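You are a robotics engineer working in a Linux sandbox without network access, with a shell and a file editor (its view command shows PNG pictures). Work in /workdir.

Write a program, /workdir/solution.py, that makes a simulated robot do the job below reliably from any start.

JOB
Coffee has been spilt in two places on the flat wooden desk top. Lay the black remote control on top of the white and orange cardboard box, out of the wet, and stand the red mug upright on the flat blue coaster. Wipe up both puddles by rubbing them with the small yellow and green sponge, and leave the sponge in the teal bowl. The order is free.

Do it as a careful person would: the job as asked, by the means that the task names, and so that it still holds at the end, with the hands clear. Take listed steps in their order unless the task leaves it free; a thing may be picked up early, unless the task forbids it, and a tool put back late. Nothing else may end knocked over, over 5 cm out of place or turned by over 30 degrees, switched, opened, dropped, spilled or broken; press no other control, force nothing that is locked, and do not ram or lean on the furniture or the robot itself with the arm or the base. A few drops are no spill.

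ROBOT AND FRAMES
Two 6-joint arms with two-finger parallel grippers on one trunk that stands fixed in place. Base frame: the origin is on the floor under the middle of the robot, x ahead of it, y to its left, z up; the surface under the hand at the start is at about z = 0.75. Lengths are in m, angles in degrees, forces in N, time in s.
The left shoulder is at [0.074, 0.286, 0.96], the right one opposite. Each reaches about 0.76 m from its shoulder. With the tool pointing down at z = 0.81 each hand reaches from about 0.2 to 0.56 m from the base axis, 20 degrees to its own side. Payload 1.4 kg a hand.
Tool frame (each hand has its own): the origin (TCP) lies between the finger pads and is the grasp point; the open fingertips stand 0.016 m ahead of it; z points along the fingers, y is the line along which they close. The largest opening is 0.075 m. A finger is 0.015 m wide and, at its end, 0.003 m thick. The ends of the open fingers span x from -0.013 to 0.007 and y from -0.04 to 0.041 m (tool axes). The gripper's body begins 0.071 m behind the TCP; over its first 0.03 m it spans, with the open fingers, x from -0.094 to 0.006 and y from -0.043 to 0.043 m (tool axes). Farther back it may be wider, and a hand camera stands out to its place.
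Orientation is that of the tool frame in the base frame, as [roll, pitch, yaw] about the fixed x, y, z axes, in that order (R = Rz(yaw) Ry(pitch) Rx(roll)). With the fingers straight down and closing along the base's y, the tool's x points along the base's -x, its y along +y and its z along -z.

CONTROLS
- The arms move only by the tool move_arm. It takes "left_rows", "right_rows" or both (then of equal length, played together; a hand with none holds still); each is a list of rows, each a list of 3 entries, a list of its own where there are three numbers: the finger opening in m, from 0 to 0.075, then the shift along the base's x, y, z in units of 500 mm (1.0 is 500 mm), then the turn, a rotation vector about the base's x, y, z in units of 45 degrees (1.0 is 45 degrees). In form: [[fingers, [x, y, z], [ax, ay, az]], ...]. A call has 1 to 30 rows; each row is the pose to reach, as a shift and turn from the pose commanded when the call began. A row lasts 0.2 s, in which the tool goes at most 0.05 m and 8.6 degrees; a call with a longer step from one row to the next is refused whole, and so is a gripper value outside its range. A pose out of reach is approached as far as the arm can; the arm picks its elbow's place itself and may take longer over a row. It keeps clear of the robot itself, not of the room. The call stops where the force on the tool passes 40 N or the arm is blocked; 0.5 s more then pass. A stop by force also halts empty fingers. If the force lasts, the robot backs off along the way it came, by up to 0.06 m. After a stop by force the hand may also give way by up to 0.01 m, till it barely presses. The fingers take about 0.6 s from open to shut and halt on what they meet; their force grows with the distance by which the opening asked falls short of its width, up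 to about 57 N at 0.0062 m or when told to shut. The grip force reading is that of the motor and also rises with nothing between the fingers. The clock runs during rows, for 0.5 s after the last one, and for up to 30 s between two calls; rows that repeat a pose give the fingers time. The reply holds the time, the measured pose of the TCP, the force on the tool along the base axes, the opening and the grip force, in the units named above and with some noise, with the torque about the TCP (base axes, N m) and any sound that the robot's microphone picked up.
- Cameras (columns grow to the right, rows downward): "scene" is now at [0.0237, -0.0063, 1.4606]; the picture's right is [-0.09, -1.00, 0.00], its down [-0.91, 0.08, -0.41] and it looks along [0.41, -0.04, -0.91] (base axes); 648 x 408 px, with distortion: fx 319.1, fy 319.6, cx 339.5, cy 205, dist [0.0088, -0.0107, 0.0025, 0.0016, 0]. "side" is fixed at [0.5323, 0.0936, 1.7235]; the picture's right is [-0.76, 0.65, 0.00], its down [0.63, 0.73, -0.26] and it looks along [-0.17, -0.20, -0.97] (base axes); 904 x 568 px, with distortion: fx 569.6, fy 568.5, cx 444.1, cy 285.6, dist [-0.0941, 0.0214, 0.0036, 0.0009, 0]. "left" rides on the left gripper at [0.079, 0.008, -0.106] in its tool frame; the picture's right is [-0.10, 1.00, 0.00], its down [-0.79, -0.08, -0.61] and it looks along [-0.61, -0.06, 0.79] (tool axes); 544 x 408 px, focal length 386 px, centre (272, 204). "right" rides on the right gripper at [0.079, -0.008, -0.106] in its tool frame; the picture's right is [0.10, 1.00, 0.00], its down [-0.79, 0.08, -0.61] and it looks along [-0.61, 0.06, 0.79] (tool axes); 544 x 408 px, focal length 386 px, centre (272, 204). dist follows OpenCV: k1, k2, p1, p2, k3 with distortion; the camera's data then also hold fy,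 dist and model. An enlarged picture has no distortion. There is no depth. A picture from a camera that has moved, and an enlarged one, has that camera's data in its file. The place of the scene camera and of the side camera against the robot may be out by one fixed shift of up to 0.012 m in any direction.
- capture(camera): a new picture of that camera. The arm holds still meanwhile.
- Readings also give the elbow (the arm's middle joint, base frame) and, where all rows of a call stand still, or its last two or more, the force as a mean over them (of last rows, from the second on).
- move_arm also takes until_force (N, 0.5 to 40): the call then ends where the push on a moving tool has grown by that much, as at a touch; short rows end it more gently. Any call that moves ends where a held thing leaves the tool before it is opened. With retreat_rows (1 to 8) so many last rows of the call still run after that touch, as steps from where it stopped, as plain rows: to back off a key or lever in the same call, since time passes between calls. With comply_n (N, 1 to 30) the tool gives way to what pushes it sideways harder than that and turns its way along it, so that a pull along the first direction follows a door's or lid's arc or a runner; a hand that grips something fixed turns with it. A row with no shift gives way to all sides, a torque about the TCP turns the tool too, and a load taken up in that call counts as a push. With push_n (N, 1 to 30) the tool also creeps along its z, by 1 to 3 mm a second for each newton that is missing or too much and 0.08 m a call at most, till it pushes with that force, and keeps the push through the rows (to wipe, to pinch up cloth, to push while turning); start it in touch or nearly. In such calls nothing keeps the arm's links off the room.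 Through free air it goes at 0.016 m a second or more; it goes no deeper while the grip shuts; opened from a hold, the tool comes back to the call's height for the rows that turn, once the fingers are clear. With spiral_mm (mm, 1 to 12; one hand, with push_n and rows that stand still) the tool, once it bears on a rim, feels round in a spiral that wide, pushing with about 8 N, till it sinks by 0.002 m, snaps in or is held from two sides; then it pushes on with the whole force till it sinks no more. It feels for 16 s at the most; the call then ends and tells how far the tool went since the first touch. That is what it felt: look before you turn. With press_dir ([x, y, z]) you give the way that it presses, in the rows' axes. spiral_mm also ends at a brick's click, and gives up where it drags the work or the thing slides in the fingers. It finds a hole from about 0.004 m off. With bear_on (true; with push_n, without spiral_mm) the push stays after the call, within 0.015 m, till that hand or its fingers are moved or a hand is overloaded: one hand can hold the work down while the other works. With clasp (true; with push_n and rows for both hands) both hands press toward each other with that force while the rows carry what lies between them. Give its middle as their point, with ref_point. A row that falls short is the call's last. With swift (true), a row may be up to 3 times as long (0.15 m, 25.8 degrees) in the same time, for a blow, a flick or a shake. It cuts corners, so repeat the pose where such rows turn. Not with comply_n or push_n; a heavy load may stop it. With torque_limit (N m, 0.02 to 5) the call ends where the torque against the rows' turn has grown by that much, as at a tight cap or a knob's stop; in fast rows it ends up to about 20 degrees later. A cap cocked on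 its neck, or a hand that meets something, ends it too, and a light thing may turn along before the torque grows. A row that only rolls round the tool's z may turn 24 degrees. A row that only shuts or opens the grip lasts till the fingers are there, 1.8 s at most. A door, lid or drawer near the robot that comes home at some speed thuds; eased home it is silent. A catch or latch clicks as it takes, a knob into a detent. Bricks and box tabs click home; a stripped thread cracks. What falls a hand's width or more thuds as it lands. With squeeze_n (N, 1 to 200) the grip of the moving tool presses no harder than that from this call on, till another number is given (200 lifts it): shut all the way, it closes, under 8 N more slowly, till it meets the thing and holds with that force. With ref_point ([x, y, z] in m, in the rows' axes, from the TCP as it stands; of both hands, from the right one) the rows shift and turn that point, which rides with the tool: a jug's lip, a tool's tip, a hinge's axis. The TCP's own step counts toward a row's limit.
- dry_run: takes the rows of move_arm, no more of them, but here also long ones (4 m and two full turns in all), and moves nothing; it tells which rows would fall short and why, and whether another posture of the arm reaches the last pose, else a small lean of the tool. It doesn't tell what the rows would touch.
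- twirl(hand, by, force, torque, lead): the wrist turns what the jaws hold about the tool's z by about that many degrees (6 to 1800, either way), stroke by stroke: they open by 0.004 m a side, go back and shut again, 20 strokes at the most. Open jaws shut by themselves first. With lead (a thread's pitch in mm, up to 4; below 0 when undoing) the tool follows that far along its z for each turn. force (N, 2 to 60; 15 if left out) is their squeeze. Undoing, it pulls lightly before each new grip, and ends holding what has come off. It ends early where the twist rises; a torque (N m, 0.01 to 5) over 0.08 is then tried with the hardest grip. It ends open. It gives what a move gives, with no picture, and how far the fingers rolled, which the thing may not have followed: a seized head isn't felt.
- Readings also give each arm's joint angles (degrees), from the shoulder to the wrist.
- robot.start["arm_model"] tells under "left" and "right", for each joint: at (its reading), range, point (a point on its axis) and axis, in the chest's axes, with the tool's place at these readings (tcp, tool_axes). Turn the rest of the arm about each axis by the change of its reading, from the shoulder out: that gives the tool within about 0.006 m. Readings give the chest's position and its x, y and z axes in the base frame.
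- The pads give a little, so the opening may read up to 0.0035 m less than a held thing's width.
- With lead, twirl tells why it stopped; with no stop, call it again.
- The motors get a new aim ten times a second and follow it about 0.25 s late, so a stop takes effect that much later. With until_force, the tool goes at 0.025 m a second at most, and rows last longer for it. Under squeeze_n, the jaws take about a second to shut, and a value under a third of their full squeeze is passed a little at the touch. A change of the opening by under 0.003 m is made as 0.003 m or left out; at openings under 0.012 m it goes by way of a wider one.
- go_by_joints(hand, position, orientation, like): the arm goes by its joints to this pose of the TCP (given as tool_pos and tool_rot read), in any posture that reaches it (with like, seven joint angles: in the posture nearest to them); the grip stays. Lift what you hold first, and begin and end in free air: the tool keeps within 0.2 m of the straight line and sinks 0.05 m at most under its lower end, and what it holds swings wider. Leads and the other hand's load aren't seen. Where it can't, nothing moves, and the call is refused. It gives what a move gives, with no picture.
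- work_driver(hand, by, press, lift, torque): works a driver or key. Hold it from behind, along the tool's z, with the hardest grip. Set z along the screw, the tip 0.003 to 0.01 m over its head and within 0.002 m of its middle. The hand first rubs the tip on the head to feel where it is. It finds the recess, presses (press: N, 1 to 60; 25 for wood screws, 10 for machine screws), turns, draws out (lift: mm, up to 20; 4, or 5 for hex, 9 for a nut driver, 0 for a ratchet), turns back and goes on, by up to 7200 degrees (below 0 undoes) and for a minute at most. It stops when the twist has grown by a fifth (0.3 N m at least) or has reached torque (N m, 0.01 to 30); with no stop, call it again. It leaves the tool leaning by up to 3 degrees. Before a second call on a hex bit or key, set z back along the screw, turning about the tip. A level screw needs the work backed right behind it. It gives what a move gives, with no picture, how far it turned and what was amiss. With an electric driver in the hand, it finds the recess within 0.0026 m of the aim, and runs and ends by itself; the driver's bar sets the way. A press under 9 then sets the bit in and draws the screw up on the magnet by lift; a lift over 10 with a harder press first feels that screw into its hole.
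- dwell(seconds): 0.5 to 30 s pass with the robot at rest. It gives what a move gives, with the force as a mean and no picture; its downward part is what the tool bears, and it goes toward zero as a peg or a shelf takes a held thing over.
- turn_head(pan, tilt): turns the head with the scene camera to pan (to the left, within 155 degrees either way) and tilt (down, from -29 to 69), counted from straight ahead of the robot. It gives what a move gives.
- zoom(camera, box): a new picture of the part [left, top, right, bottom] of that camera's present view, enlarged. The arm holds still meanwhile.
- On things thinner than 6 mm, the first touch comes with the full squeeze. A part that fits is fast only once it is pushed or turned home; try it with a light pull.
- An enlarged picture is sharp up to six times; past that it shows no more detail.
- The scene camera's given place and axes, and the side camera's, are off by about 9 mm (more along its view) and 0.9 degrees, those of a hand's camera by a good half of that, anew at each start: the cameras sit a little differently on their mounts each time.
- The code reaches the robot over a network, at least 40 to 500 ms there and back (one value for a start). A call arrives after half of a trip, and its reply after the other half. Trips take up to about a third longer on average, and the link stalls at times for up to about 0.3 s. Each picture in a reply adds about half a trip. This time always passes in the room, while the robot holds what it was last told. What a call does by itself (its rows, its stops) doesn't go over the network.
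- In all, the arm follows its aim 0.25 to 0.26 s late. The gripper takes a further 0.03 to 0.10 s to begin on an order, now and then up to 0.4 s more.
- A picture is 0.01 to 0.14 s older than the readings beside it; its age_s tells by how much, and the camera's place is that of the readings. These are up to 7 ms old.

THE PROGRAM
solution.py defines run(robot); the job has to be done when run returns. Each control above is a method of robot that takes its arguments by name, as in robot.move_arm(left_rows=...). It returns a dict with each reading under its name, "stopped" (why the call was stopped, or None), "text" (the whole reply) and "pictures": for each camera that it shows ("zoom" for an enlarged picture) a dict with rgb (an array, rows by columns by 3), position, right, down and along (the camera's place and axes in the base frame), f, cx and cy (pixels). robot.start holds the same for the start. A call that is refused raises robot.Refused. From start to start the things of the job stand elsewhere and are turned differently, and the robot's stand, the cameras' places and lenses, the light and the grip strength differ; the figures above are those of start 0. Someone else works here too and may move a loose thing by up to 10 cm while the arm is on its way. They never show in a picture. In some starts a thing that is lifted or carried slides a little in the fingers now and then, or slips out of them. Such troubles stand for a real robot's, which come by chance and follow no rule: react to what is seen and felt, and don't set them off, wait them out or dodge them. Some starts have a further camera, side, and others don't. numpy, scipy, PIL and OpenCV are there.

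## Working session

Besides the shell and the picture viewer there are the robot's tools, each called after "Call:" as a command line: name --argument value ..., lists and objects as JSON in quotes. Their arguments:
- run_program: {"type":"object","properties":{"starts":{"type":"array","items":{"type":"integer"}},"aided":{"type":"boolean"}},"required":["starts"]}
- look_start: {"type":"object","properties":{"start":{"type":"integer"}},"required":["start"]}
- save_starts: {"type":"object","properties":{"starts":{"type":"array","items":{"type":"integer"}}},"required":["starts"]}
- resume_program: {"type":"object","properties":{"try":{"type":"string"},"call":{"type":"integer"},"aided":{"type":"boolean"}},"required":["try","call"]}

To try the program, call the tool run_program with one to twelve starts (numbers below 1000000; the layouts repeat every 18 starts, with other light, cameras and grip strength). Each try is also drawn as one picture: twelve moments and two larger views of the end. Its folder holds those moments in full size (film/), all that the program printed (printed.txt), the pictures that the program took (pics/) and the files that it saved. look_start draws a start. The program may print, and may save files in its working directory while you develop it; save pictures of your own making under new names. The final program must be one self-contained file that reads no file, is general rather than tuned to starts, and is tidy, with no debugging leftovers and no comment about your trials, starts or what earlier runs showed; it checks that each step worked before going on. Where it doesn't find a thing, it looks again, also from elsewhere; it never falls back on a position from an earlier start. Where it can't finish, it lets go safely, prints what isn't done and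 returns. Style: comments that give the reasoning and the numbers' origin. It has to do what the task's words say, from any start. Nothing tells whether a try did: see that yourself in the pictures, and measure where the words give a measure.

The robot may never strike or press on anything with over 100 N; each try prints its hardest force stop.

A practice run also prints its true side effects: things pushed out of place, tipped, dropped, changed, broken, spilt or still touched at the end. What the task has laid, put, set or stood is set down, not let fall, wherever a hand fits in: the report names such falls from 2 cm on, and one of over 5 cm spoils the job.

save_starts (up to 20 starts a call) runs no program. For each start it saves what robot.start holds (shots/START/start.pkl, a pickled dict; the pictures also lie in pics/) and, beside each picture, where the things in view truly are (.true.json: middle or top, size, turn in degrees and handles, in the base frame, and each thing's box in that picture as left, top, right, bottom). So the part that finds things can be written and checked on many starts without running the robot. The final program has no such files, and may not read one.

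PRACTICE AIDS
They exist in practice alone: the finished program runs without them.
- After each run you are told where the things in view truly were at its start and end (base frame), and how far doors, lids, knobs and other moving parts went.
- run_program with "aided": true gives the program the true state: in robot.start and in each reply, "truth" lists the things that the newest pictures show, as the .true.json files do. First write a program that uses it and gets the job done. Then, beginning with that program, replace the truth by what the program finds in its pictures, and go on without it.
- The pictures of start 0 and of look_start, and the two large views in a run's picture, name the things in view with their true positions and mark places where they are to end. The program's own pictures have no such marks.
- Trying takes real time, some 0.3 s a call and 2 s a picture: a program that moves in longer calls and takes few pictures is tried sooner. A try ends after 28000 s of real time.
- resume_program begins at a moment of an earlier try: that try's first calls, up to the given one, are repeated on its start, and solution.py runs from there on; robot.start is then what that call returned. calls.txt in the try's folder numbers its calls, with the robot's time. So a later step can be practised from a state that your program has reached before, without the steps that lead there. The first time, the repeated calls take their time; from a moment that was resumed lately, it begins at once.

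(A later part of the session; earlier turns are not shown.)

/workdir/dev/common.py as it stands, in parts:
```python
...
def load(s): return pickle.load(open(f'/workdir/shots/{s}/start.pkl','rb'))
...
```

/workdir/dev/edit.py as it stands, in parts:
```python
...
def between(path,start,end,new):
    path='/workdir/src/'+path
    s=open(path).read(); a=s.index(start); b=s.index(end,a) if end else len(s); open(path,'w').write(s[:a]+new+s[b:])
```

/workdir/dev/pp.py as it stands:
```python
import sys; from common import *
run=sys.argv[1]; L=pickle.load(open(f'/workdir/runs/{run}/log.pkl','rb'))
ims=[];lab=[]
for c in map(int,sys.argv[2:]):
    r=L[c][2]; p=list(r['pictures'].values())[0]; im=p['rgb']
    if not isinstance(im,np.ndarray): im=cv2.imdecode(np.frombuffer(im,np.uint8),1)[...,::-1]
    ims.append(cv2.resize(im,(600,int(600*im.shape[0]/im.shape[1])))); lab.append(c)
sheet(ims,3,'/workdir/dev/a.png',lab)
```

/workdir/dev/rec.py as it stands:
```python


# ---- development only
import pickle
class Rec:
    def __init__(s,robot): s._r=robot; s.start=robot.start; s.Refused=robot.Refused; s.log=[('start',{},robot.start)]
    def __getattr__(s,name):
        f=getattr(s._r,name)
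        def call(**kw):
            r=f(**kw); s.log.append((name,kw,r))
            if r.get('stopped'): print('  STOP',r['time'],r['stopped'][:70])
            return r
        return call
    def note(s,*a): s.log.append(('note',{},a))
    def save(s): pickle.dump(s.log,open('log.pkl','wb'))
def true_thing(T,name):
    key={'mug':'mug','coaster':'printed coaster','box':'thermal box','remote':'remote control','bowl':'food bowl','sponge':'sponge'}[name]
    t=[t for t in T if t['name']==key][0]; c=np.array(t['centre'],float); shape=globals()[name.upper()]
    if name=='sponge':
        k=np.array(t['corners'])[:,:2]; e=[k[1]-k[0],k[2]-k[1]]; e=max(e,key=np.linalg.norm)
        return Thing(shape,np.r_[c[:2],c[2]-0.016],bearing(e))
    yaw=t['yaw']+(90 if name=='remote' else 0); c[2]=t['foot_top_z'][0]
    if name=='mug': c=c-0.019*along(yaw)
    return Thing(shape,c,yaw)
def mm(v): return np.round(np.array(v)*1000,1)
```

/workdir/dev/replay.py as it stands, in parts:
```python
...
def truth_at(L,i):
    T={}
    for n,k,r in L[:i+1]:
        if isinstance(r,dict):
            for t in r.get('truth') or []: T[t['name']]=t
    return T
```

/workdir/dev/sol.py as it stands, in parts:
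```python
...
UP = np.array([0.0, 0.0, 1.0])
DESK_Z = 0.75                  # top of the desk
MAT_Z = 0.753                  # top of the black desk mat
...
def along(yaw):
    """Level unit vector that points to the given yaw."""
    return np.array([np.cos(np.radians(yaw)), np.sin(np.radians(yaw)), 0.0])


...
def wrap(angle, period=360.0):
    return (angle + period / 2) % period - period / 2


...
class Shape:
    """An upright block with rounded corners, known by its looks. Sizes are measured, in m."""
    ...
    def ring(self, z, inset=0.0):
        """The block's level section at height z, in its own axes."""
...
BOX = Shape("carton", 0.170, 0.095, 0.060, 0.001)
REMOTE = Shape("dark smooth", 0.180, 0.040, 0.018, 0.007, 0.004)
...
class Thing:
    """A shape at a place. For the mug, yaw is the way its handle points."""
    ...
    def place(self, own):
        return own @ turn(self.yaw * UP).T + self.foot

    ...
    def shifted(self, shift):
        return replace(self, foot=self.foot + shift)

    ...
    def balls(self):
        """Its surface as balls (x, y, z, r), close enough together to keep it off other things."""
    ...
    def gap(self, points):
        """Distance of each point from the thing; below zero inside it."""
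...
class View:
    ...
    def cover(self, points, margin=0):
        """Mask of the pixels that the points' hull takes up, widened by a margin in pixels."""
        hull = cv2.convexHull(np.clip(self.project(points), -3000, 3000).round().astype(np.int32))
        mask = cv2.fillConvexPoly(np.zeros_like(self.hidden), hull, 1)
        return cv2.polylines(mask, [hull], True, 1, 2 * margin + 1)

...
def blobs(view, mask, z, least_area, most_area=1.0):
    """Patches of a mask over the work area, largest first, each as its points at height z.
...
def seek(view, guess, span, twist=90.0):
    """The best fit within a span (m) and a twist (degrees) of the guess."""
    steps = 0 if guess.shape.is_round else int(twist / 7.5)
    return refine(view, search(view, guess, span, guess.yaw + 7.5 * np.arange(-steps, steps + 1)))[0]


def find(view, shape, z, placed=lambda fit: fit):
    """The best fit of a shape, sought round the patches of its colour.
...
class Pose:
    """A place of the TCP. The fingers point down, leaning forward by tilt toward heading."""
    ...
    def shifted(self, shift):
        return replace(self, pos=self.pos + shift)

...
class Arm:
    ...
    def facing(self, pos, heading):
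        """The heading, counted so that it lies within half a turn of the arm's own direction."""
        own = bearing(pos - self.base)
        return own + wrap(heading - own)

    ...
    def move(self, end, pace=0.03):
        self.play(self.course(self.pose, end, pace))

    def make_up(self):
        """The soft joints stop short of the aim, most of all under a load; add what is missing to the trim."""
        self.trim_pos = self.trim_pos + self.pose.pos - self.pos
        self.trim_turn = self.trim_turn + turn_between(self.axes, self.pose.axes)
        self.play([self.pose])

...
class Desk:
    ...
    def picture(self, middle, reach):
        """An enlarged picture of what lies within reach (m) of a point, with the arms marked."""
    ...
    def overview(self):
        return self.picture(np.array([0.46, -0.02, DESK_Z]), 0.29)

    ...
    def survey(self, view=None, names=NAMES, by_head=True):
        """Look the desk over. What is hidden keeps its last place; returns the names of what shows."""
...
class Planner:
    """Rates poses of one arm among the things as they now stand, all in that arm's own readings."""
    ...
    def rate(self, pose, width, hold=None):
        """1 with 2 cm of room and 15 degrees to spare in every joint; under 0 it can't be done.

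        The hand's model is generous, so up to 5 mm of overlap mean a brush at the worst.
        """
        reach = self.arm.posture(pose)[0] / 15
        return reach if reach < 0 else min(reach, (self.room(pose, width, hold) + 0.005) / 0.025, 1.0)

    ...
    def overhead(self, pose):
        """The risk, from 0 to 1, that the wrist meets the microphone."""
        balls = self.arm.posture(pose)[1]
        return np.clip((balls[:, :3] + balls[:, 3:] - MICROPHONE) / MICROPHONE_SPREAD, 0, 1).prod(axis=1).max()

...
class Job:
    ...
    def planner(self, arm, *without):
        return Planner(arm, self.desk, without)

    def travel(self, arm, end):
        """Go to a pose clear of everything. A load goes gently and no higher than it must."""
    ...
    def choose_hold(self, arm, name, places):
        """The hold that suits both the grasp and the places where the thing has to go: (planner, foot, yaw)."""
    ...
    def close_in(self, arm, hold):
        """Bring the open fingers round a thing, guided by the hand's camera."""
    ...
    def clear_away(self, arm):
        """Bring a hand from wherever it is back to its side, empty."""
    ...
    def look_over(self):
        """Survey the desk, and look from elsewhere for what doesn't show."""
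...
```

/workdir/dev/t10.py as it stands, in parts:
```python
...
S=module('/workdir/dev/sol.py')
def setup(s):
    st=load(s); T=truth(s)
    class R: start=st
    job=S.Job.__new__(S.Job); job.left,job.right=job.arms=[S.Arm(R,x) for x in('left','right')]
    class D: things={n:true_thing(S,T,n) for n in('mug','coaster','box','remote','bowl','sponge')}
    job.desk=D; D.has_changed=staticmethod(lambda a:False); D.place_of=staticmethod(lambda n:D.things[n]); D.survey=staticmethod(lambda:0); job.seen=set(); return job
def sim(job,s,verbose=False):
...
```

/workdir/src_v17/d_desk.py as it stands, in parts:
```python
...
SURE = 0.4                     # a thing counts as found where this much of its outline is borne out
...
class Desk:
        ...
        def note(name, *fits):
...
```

View /workdir/dev/a.png

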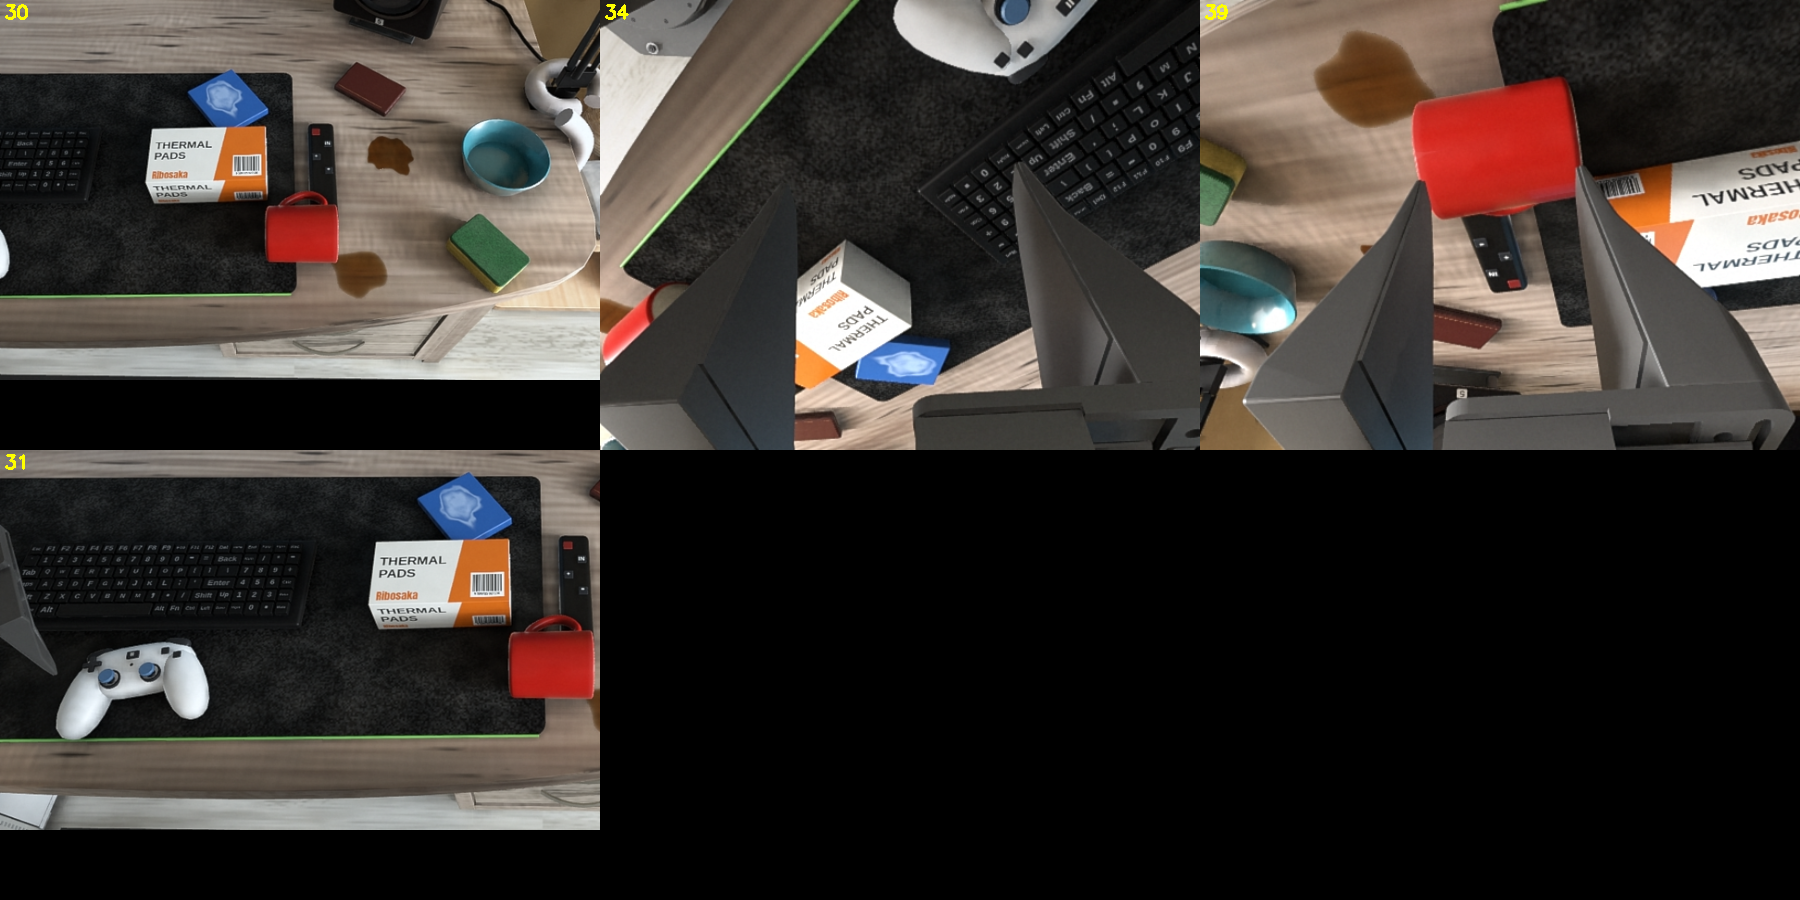

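```bash
cd /workdir; cat > dev/t41.py <<'EOF'
"""share of fallen mugs that can be tipped back up"""
from t10 import *
from dataclasses import replace
rng=np.random.default_rng(0); from collections import Counter
C=Counter(); N=0
for s in range(18):
    job=setup(s); things=dict(job.desk.things); out,info,log=sim(setup(s),s)
    path=[l[3].pos for l in log if l[0]=='m-carry']
    for k in range(25):
        for _ in range(200):
            i=int(rng.random()**1.5*len(path)); p=path[i]+np.r_[rng.normal(0,.04,2),0]; p[2]=.752
            phi=rng.uniform(-180,180)
            body=S.Thing(S.Shape('',.095,.078,.078,.001),p,phi)
            if all(t.gap(body.balls()[:,:3]).min()>0 for n,t in things.items() if n!='mug'): break
        ok=set(); d=-S.along(phi); pivot=p+.0475*d
        up=pivot+.039*d
        free=min(t.gap(up[None]+.005*S.UP)[0] for n,t in things.items() if n!='mug')-.039
        for arm in job.arms:
            pl=S.Planner(arm,job.desk,('mug',))
            for var,tilts in((1,(0,-10,-20)),(2,(35,45,55))):
                for tilt in tilts:
                    pts=[pivot-.12*d+.075*S.UP,pivot-.095*d+.075*S.UP,pivot-.05*d+.12*S.UP,pivot+.125*S.UP]
                    r=min(pl.rate(S.Pose(q,arm.facing(q,phi if var==1 else phi+180),tilt),.036) for q in pts)
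                    if r>0.1: ok.add((arm.side,var))
        N+=1
        for o in ok: C[o]+=1
        C['any']+=bool(ok); C['left']+=any(o[0]=='left' for o in ok); C['free']+=free>0; C['free&any']+=free>0 and bool(ok); C['free&left']+=free>0 and any(o[0]=='left' for o in ok); C['nearly&any']+=free>-.02 and bool(ok)
print(N,{k:round(v/N,2) for k,v in C.items()})
EOF
cd dev; python3 t41.py; python3 tl.py 008_start3 30 45 | cut -c1-150
```

```text
450 {('right', 1): 0.05, 'any': 0.8, 'left': 0.76, 'free': np.float64(0.67), 'free&any': np.float64(0.56), 'free&left': np.float64(0.54), 'nearly&any': np.float64(0.66), ('left', 1): 0.52, ('left', 2): 0.39, ('right', 2): 0.27}
30 37s l n1 [0.377 0.299 0.882] lag[ -7   3 -12] h-56 t49 w4.9 g60 F[ 0  0 -5]  mug[0.352, 0.266, 0.839],-73.0,3
31 38s l n2 [0.378 0.299 0.911] lag[ -7   4 -13] h-56 t49 w4.9 g60 F[-4 -2 -5]  mug[0.352, 0.266, 0.868],-73.0,3
32 42s l n14 [0.631 0.209 0.926] lag[-9  6  2] h-20 t52 w0.0 g46 F[0 1 0] stopped in row 14 (left hand): the held thing left the tool; mug[0.644, 0.21
33 42s l n1 [0.63  0.209 0.925] lag[-1  0 -5] h-20 t52 w0.0 g46 F[-3  0 -2] 
34 45s l n12 [0.244 0.429 1.001] lag[ 4 -1  1] h30 t0 w74.7 g0 F[4 2 3] 
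35 z:scene
36 51s l n13 [0.403 0.069 0.86 ] lag[-4  2  1] h1 t24 w59.7 g0 F[-3  2  1]  wal[0.663, -0.037, 0.757],None,None
37 z:scene
38 c:left
39 53s l n8 [0.494 0.065 0.8  ] lag[-3  0  2] h-1 t25 w59.7 g0 F[-8  3  1] 
40 c:left
41 54s l n1 [0.502 0.06  0.79 ] lag[-2  0  3] h-1 t25 w59.7 g0 F[-8  5  1] 
42 55s l n1 [0.504 0.057 0.787] lag[ 5 -4  9] h-1 t26 w59.7 g0 F[ 3 -1  1] 
43 56s l n1 [0.503 0.054 0.778] lag[ 10 -10  12] h-1 t27 w59.5 g0 F[ 5 -4  2] 
44 57s l n1 [0.504 0.051 0.777] lag[ 17 -20  23] h-2 t29 w59.4 g0 F[ 5 -7  4]  rem[0.49, 0.049, 0.76],-90.0,0
45 58s l n2 [0.503 0.054 0.773] lag[ 16 -16  19] h-2 t29 w41.2 g60 F[ 2 -2  5]  rem[0.49, 0.044, 0.761],-91.0,3
```

```bash
cd /workdir/dev; cat z_dev.py; python3 - <<'EOF'
from replay import *
for run,i in(('025_start396',30),('008_start3',35),('025_start396',8)):
    L=pickle.load(open(f'/workdir/runs/{run}/log.pkl','rb'))
    print(truth_at(L,i)['mug'])
EOF
python3 pp.py 008_start3 35 37
```

```text
_run=run
def run(robot):
    if 'left' not in robot.start.get('pictures',{}):
        robot.start['pictures']={s:robot.capture(camera=s)['pictures'][s] for s in('left','right')}
    robot=Rec(robot)
    try: _run(robot)
    finally: robot.save()
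{'name': 'mug', 'centre': [0.385, -0.017, 0.788], 'size': [0.116, 0.078, 0.095], 'yaw': 0.0, 'tilt': 89, 'foot_top_z': [0.737, 0.84], 'handles': [[0.437, -0.025, 0.777]]}
{'name': 'mug', 'centre': [0.644, 0.213, 0.788], 'size': [0.116, 0.078, 0.095], 'yaw': -80.0, 'tilt': 89, 'foot_top_z': [0.735, 0.84], 'handles': [[0.66, 0.163, 0.775]]}
{'name': 'mug', 'centre': [0.349, 0.097, 0.8], 'size': [0.116, 0.078, 0.095], 'yaw': -83.0, 'tilt': 0, 'foot_top_z': [0.753, 0.848], 'handles': [[0.355, 0.044, 0.808]]}
```

View /workdir/dev/a.png

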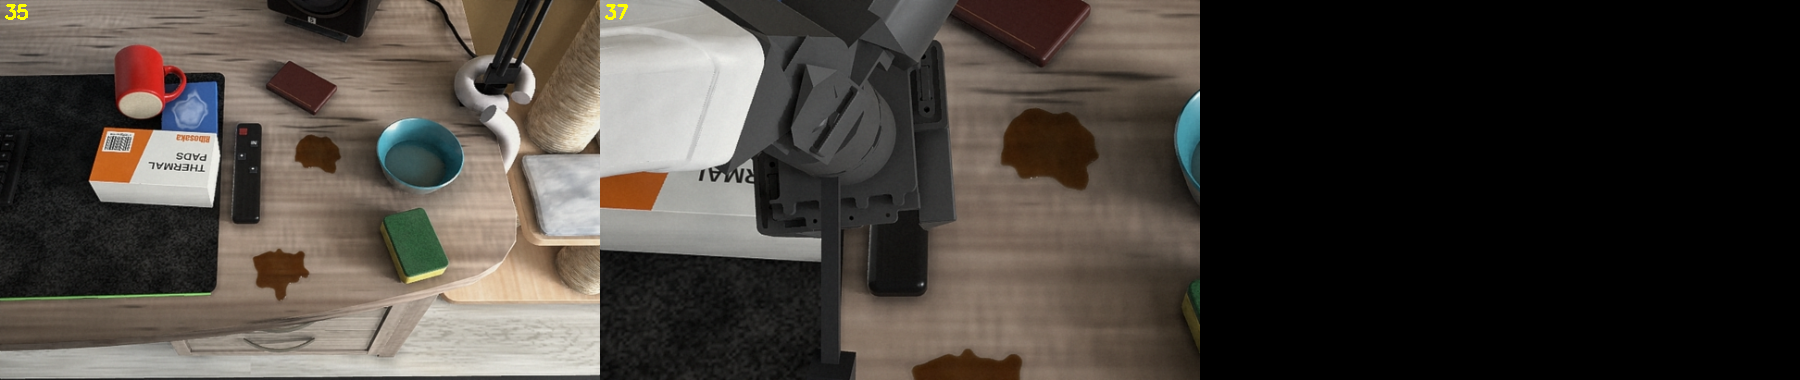

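```bash
cd /workdir; cat > /tmp/e.py <<'EOF'
import sys; sys.path.insert(0,'/workdir/dev')
from edit import *
between('d_desk.py','        remotes = []\n','        if "remote" in found and remote.foot',
'''        remotes = [find(view, REMOTE, DESK_Z, placed)]
        if "box" in found:     # there a large dark patch can only be the remote, even if the mat hides an edge
            dark = (view.val < 0.3) * (view.sat < 0.4) * view.cover(box.place(BOX.ring(BOX.height)))
            remotes += [seek(view, Thing(REMOTE, np.r_[patch.mean(axis=0)[:2], box.top]), 0.024)
                        for patch in blobs(view, dark, box.top + REMOTE.height / 2, 2e-3)]
            remotes = [fit for fit in remotes if fit.foot[2] >= box.top and fit.support > SURE] or remotes
        remote = note("remote", *remotes)
''')
EOF
python3 /tmp/e.py; bash dev/mk.sh; cd dev; (nohup python3 t22.py 024_start306 024_start300 024_start308 024_start313 019_start204 019_start211 > /tmp/t22b.txt 2>&1 &);  python3 tl.py 025_start417 11 22 | cut -c1-170; python3 tl.py 025_start417 66 112 | cut -c1-170; cat hf.py; python3 hf.py 025_start417 MUG 13 15
```

```text
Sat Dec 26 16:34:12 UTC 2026
11 19s l n15 [0.31  0.329 0.921] lag[ 1  2 -2] h-60 t9 w50.0 g0 F[-1  1 -1] 
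12 z:scene
13 c:left
14 24s l n11 [0.37  0.281 0.882] lag[-1  1  1] h-60 t56 w50.0 g0 F[ 1 -2  2]  mug[0.371, 0.315, 0.8],-41.0,0
15 c:left
16 25s l n1 [0.368 0.28  0.882] lag[-2  0 -3] h-60 t56 w50.0 g0 F[ 0  0 -2] 
17 30s l n18 [0.238 0.429 0.999] lag[-2 -1 -1] h30 t0 w75.1 g0 F[-2 -2 -2] 
18 z:scene
19 36s l n13 [0.308 0.379 0.925] lag[0 2 3] h-40 t10 w50.0 g0 F[-2  0  0] 
20 z:scene
21 c:left
22 42s l n11 [0.378 0.352 0.886] lag[1 1 2] h-40 t56 w50.0 g0 F[-1  0  2] 
66 96s l n1 [0.578 0.181 0.861] lag[-12   6 -12] h33 t55 w6.5 g60 F[1 0 0]  mug[0.619, 0.151, 0.832],4.0,9
67 97s l n1 [0.573 0.183 0.852] lag[-14   6 -15] h33 t55 w6.5 g60 F[ 0  1 -1]  mug[0.614, 0.153, 0.823],4.0,8
68 98s l n1 [0.575 0.182 0.85 ] lag[-14   6 -13] h33 t55 w6.5 g60 F[-4  2  0]  mug[0.616, 0.152, 0.822],4.0,9
69 98s l n1 [0.578 0.181 0.849] lag[-12   5  -9] h33 t56 w6.5 g60 F[-1  0  0]  mug[0.619, 0.151, 0.822],4.0,10
70 99s l n1 [0.579 0.18  0.849] lag[-8  3 -4] h33 t56 w6.5 g60 F[ 1 -1  0]  mug[0.621, 0.15, 0.823],4.0,10
71 100s l n1 [0.58  0.18  0.848] lag[-3  1  0] h33 t57 w6.5 g60 F[ 2 -2  2]  mug[0.623, 0.15, 0.823],5.0,12
72 101s l n1 [0.58  0.181 0.847] lag[ 1 -1  4] h33 t58 w6.5 g60 F[ 3 -2  2]  mug[0.623, 0.15, 0.824],5.0,13
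73 z:scene
74 z:scene
75 104s l n1 [0.579 0.181 0.848] lag[0 0 5] h34 t57 w6.5 g60 F[-8  4  1]  mug[0.622, 0.15, 0.823],6.0,12
76 106s l n2 [0.579 0.181 0.848] lag[0 0 5] h34 t57 w50.3 g0 F[-3  1  0]  mug[0.627, 0.158, 0.814],23.0,0
77 107s l n4 [0.563 0.174 0.877] lag[ -4   2 -11] h34 t55 w50.3 g0 F[ 1  2 -3] 
78 108s l n1 [0.563 0.174 0.877] lag[ -4   1 -11] h34 t55 w50.3 g0 F[ 0  1 -2] 
79 113s l n18 [0.237 0.43  0.999] lag[-3  0 -1] h30 t0 w75.1 g0 F[-2 -2 -1] 
80 z:scene
81 121s l n17 [0.368 0.052 0.88 ] lag[-2  4  3] h0 t10 w66.0 g0 F[-3  3  0] 
82 z:scene
83 c:left
84 125s l n8 [0.454 0.059 0.8  ] lag[-2 -1  5] h-2 t25 w66.0 g0 F[0 0 1] 
85 c:left
86 126s l n1 [0.459 0.058 0.796] lag[-4  2  1] h-1 t25 w66.0 g0 F[-6  3  2] 
87 127s l n1 [0.464 0.054 0.789] lag[-4  1  3] h-1 t25 w66.0 g0 F[-5  3  1] 
88 128s l n1 [0.467 0.053 0.785] lag[ 0 -2  6] h-1 t25 w66.0 g0 F[-2  1  1] 
89 129s l n1 [0.466 0.054 0.779] lag[ 2 -4  9] h-1 t26 w66.0 g0 F[ 0 -1  4] 
90 130s l n1 [0.468 0.052 0.776] lag[ 7 -7 14] h-1 t27 w66.0 g0 F[ 1 -1  5] 
91 131s l n5 [0.46  0.059 0.876] lag[-3  3 -9] h-1 t24 w66.0 g0 F[-4  3 -3]  box[0.481, 0.184, 0.783],86.0,0
92 136s l n19 [0.24  0.429 0.998] lag[ 0 -1 -2] h30 t0 w75.1 g0 F[-2 -2 -3] 
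93 z:scene
94 144s l n17 [0.406 0.061 0.869] lag[-1  3  3] h0 t10 w66.0 g0 F[ 0  1 -1] 
95 z:scene
96 c:left
97 148s l n6 [0.454 0.06  0.802] lag[1 1 4] h-2 t30 w66.0 g0 F[ 2 -1  2] 
98 c:left
99 149s l n1 [0.459 0.057 0.799] lag[-2  2  1] h-1 t30 w66.0 g0 F[-7  4  1] 
100 150s l n1 [0.459 0.056 0.792] lag[-4  3  2] h-1 t30 w66.0 g0 F[-2  3  1] 
101 151s l n1 [0.461 0.055 0.784] lag[-4  3  2] h-1 t30 w66.0 g0 F[-5  4  2] 
102 152s l n1 [0.464 0.053 0.777] lag[-1  1  3] h-1 t30 w66.0 g0 F[-7  5  2] 
103 153s l n1 [0.465 0.052 0.776] lag[ 4 -2 10] h-1 t31 w66.0 g0 F[ 2 -2  2] 
104 154s l n1 [0.467 0.051 0.773] lag[10 -6 15] h-1 t32 w66.0 g0 F[ 2 -1  4] 
105 156s l n2 [0.464 0.053 0.77 ] lag[ 7 -4 12] h-1 t32 w41.8 g60 F[-2  1  3]  rem[0.49, 0.043, 0.76],-87.0,0
106 158s l n5 [0.454 0.058 0.802] lag[-10   5 -13] h-1 t28 w41.8 g61 F[-1  0 -3]  rem[0.479, 0.051, 0.787],-87.0,5
107 159s l n1 [0.462 0.052 0.812] lag[-13   5 -16] h-1 t29 w41.8 g60 F[ 4 -3 -4]  rem[0.487, 0.046, 0.799],-87.0,3
108 z:scene
109 164s l n17 [0.475 0.065 0.889] lag[-16 -79  20] h14 t31 w0.0 g46 F[ 0 -2  0] stopped in row 6 (left hand): the held thing left the tool;  rem[0.463, 0.047, 0.76],-82.
110 165s l n1 [0.474 0.066 0.889] lag[-1  1  0] h14 t31 w0.0 g46 F[-3  2 -1] 
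111 170s l n19 [0.239 0.429 1.   ] lag[-1 -1  0] h30 t0 w75.1 g0 F[-4 -3 -3] 
112 z:scene
"""hf.py RUN call...: the refine results at these calls, drawn (green guess, magenta fit), with truth"""
import sys; from replay import *
run=sys.argv[1]; calls=list(map(int,sys.argv[3:])); shapes=sys.argv[2].split(',')
S,L,job,fits=replay(run,max(calls)+1); ims=[]; labs=[]
for c in calls:
    im=None; T=truth_at(L,c+3)
    for i,view,guess,k,(out,tip) in fits:
        name=[n for n in shapes if getattr(S,n.upper())==guess.shape]
        if i==c and name:
            t=true_thing(S,T,name[0])
            print(i,name[0],'guess',guess.foot.round(3),round(guess.yaw),'fit',out.foot.round(3),round(out.yaw),'sup %.2f'%out.support,'lean',tip.round(1),'true',t.foot.round(3),round(t.yaw))
            if im is None: im=(255*(view.rgb/255.)**0.7).astype(np.uint8); im[view.hidden>0]=im[view.hidden>0]*0.8+(0,0,40)
            im=draw(S,view,[guess],im,col=(0,255,0)); im=draw(S,view,[out],im,tip,k.get('pivot',out.foot))
    if im is not None: ims.append(im); labs.append(c)
sheet(ims,min(len(ims),2 if len(ims)<5 else 3),'/workdir/dev/a.png',labs)
While standing the mug on the coaster: the mug isn't under the fingers.Traceback (most recent call last):
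  File "/workdir/dev/hf.py", line 10, in <module>
    t=true_thing(S,T,name[0])
  File "/workdir/dev/common.py", line 30, in true_thing
    key={'mug':'mug','coaster':'printed coaster','box':'thermal box','remote':'remote control','bowl':'food bowl','sponge':'sponge'}[name]
        ~~~~~~~~~~~~~~~~~~~~~~~~~~~~~~~~~~~~~~~~~~~~~~~~~~~~~~~~~~~~~~~~~~~~~~~~~~~~~~~~~~~~~~~~~~~~~~~~~~~~~~~~~~~~~~~~~~~~~~~~~~~~^^^^^^
KeyError: 'MUG'
```

```bash
cd /workdir; cat > dev/z_topple.py <<'EOF'


def latest_mug(R):
    for n,k,r in R.log[::-1]:
        for t in (r.get('truth') or []) if isinstance(r,dict) else []:
            if t['name']=='mug': return t
def ways(job,arm,pivot,push,back,high,sweep):
    pl=job.planner(arm,'mug'); R=np.hypot(back,high); a0=np.degrees(np.arctan2(high,back)); out=[]
    for tilt in (-20,-10,0,45,56):
        lead=0.006 if tilt<=0 else 0.014; dz=0.002 if tilt<=0 else -0.003
        pts=[pivot-(back+0.03)*along(push)+high*UP]+[pivot-R*np.cos(np.radians(a))*along(push)+R*np.sin(np.radians(a))*UP for a in np.linspace(a0,a0+sweep,10)]
        h=arm.facing(pivot,push if tilt>0 else push+180)
        poses=[Pose(p-lead*along(push)+dz*UP,h,tilt) for p in pts]
        r=min(pl.rate(p,0.03) for p in poses)-4*max(pl.overhead(p) for p in poses)
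        out.append((r,poses))
    return out
def do(job,arm,poses):
    arm.opening=0.03
    job.travel(arm,poses[0].shifted(0.03*UP)); arm.move(poses[0],0.012); arm.make_up()
    for p in poses[1:]:
        arm.move(p,0.008)
    arm.move(arm.pose.shifted(0.03*UP),0.012)
    job.clear_away(arm)
def run(robot):
    R=Rec(robot); rng=np.random.default_rng(int(abs(robot.start['pictures']['scene']['rgb'].sum())%100000))
    try:
        job=Job(R); job.look_over(); arm=job.left
        try: job.close_in(arm,job.choose_hold(arm,'mug',[(job.planner(arm,'mug','coaster'),job.desk.things['coaster'].foot+.014*UP,None)]))
        except Setback as e: print(e)
        job.clear_away(arm); job.desk.survey(); t=latest_mug(R)
        head=job.desk.things['mug'].foot-(np.array(t['centre'])-0.019*along(t['yaw'])); head[2]=0
        for cycle in range(3):
            job.desk.survey(); t=latest_mug(R)
            if t['tilt']<10:
                c=np.r_[t['centre'][:2],MAT_Z]-0.019*along(t['yaw'])+head; opts=[]
                others=[x for n,x in job.desk.things.items() if n!='mug']
                for phi in rng.uniform(-180,180,40):
                    body=Thing(Shape('',.11,.09,.078,.001),c+0.09*along(phi),phi)
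                    if abs(wrap(phi-t['yaw']))<50 or abs(wrap(phi+180-t['yaw']))<45 or body.foot[0]<0.285+0.0 or min(o.gap(body.balls()[:,:3]).min() for o in others)<0: continue
                    r,poses=max(ways(job,arm,c+arm.offset+0.039*along(phi),phi,0.075,0.08,52),key=lambda o:o[0])
                    if r>0.2: opts.append((phi,poses)); break
                if not opts: print('no way to topple'); return
                do(job,arm,opts[0][1]); job.desk.overview(); t=latest_mug(R); print('toppled toward',round(opts[0][0]),t['centre'],t['yaw'],t['tilt'],'tilt',opts[0][1][0].tilt)
            if not 70<t['tilt']<110: continue
            job.desk.picture(np.array(t['centre']),0.12); R.note('fallen',t)
            c,hd=np.array(t['centre']),np.array(t['handles'][0])
            phi=t['yaw']+90*np.sign((hd-c)@along(t['yaw']+90)); c=c-0.019/0.053*((hd-c)@along(t['yaw']))*along(t['yaw']); c[2]=MAT_Z
            job.desk.things['mug']=Thing(Shape('',.095,.078,.078,.001),c+head,phi)
            opts=ways(job,arm,c+head+arm.offset-0.0475*along(phi),phi+180,0.095,0.074,62)
            r,poses=max(opts,key=lambda o:min(o[0],0.5)+0.1*rng.random())
            if r<0: print('no way to right',round(phi)); return
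            do(job,arm,poses); job.desk.things.pop('mug'); job.desk.overview(); t=latest_mug(R); print('  RIGHTED' if t['tilt']<10 else '  FAILED',round(phi),'tilt',poses[0].tilt,t['centre'],t['yaw'],t['tilt'])
    except Setback as e: print('setback',e)
    finally: R.save()
EOF
cat dev/sol.py dev/rec.py dev/z_topple.py > solution.py; python3 -m py_compile solution.py; cat /tmp/t22b.txt | cut -c1-150
```

```text
024_start306 108 parked miss set() changed {'remote': 41} bad {'remote': [2, 29, 0]}
024_start306 109 parked miss set() changed {} bad {'remote': [2, 29, 0]}
024_start306 110 parked miss set() changed {} bad {'remote': [2, 29, 0]}
024_start306 111 parked miss set() changed {} bad {'remote': [2, 29, 0]}
024_start306 112 parked miss set() changed {} bad {'remote': [2, 29, 0]}
024_start306 113 parked miss set() changed {} bad {'remote': [2, 29, 0]}
024_start306 115  miss set() changed {} bad {'remote': [2, 29, 0]}
024_start306 131  miss {'sponge'} changed {} bad {'remote': [2, 29, 0]}
024_start306 175  miss {'sponge'} changed {} bad {'remote': [2, 29, 0]}
024_start306 178  miss {'sponge'} changed {} bad {'remote': [2, 29, 0]}
024_start306 180  miss {'sponge'} changed {} bad {'remote': [2, 29, 0]}
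024_start306 199  miss {'sponge'} changed {} bad {'remote': [2, 29, 0]}
024_start306 208 parked miss set() changed {} bad {'remote': [2, 29, 0]}
024_start306 25 surveys
```

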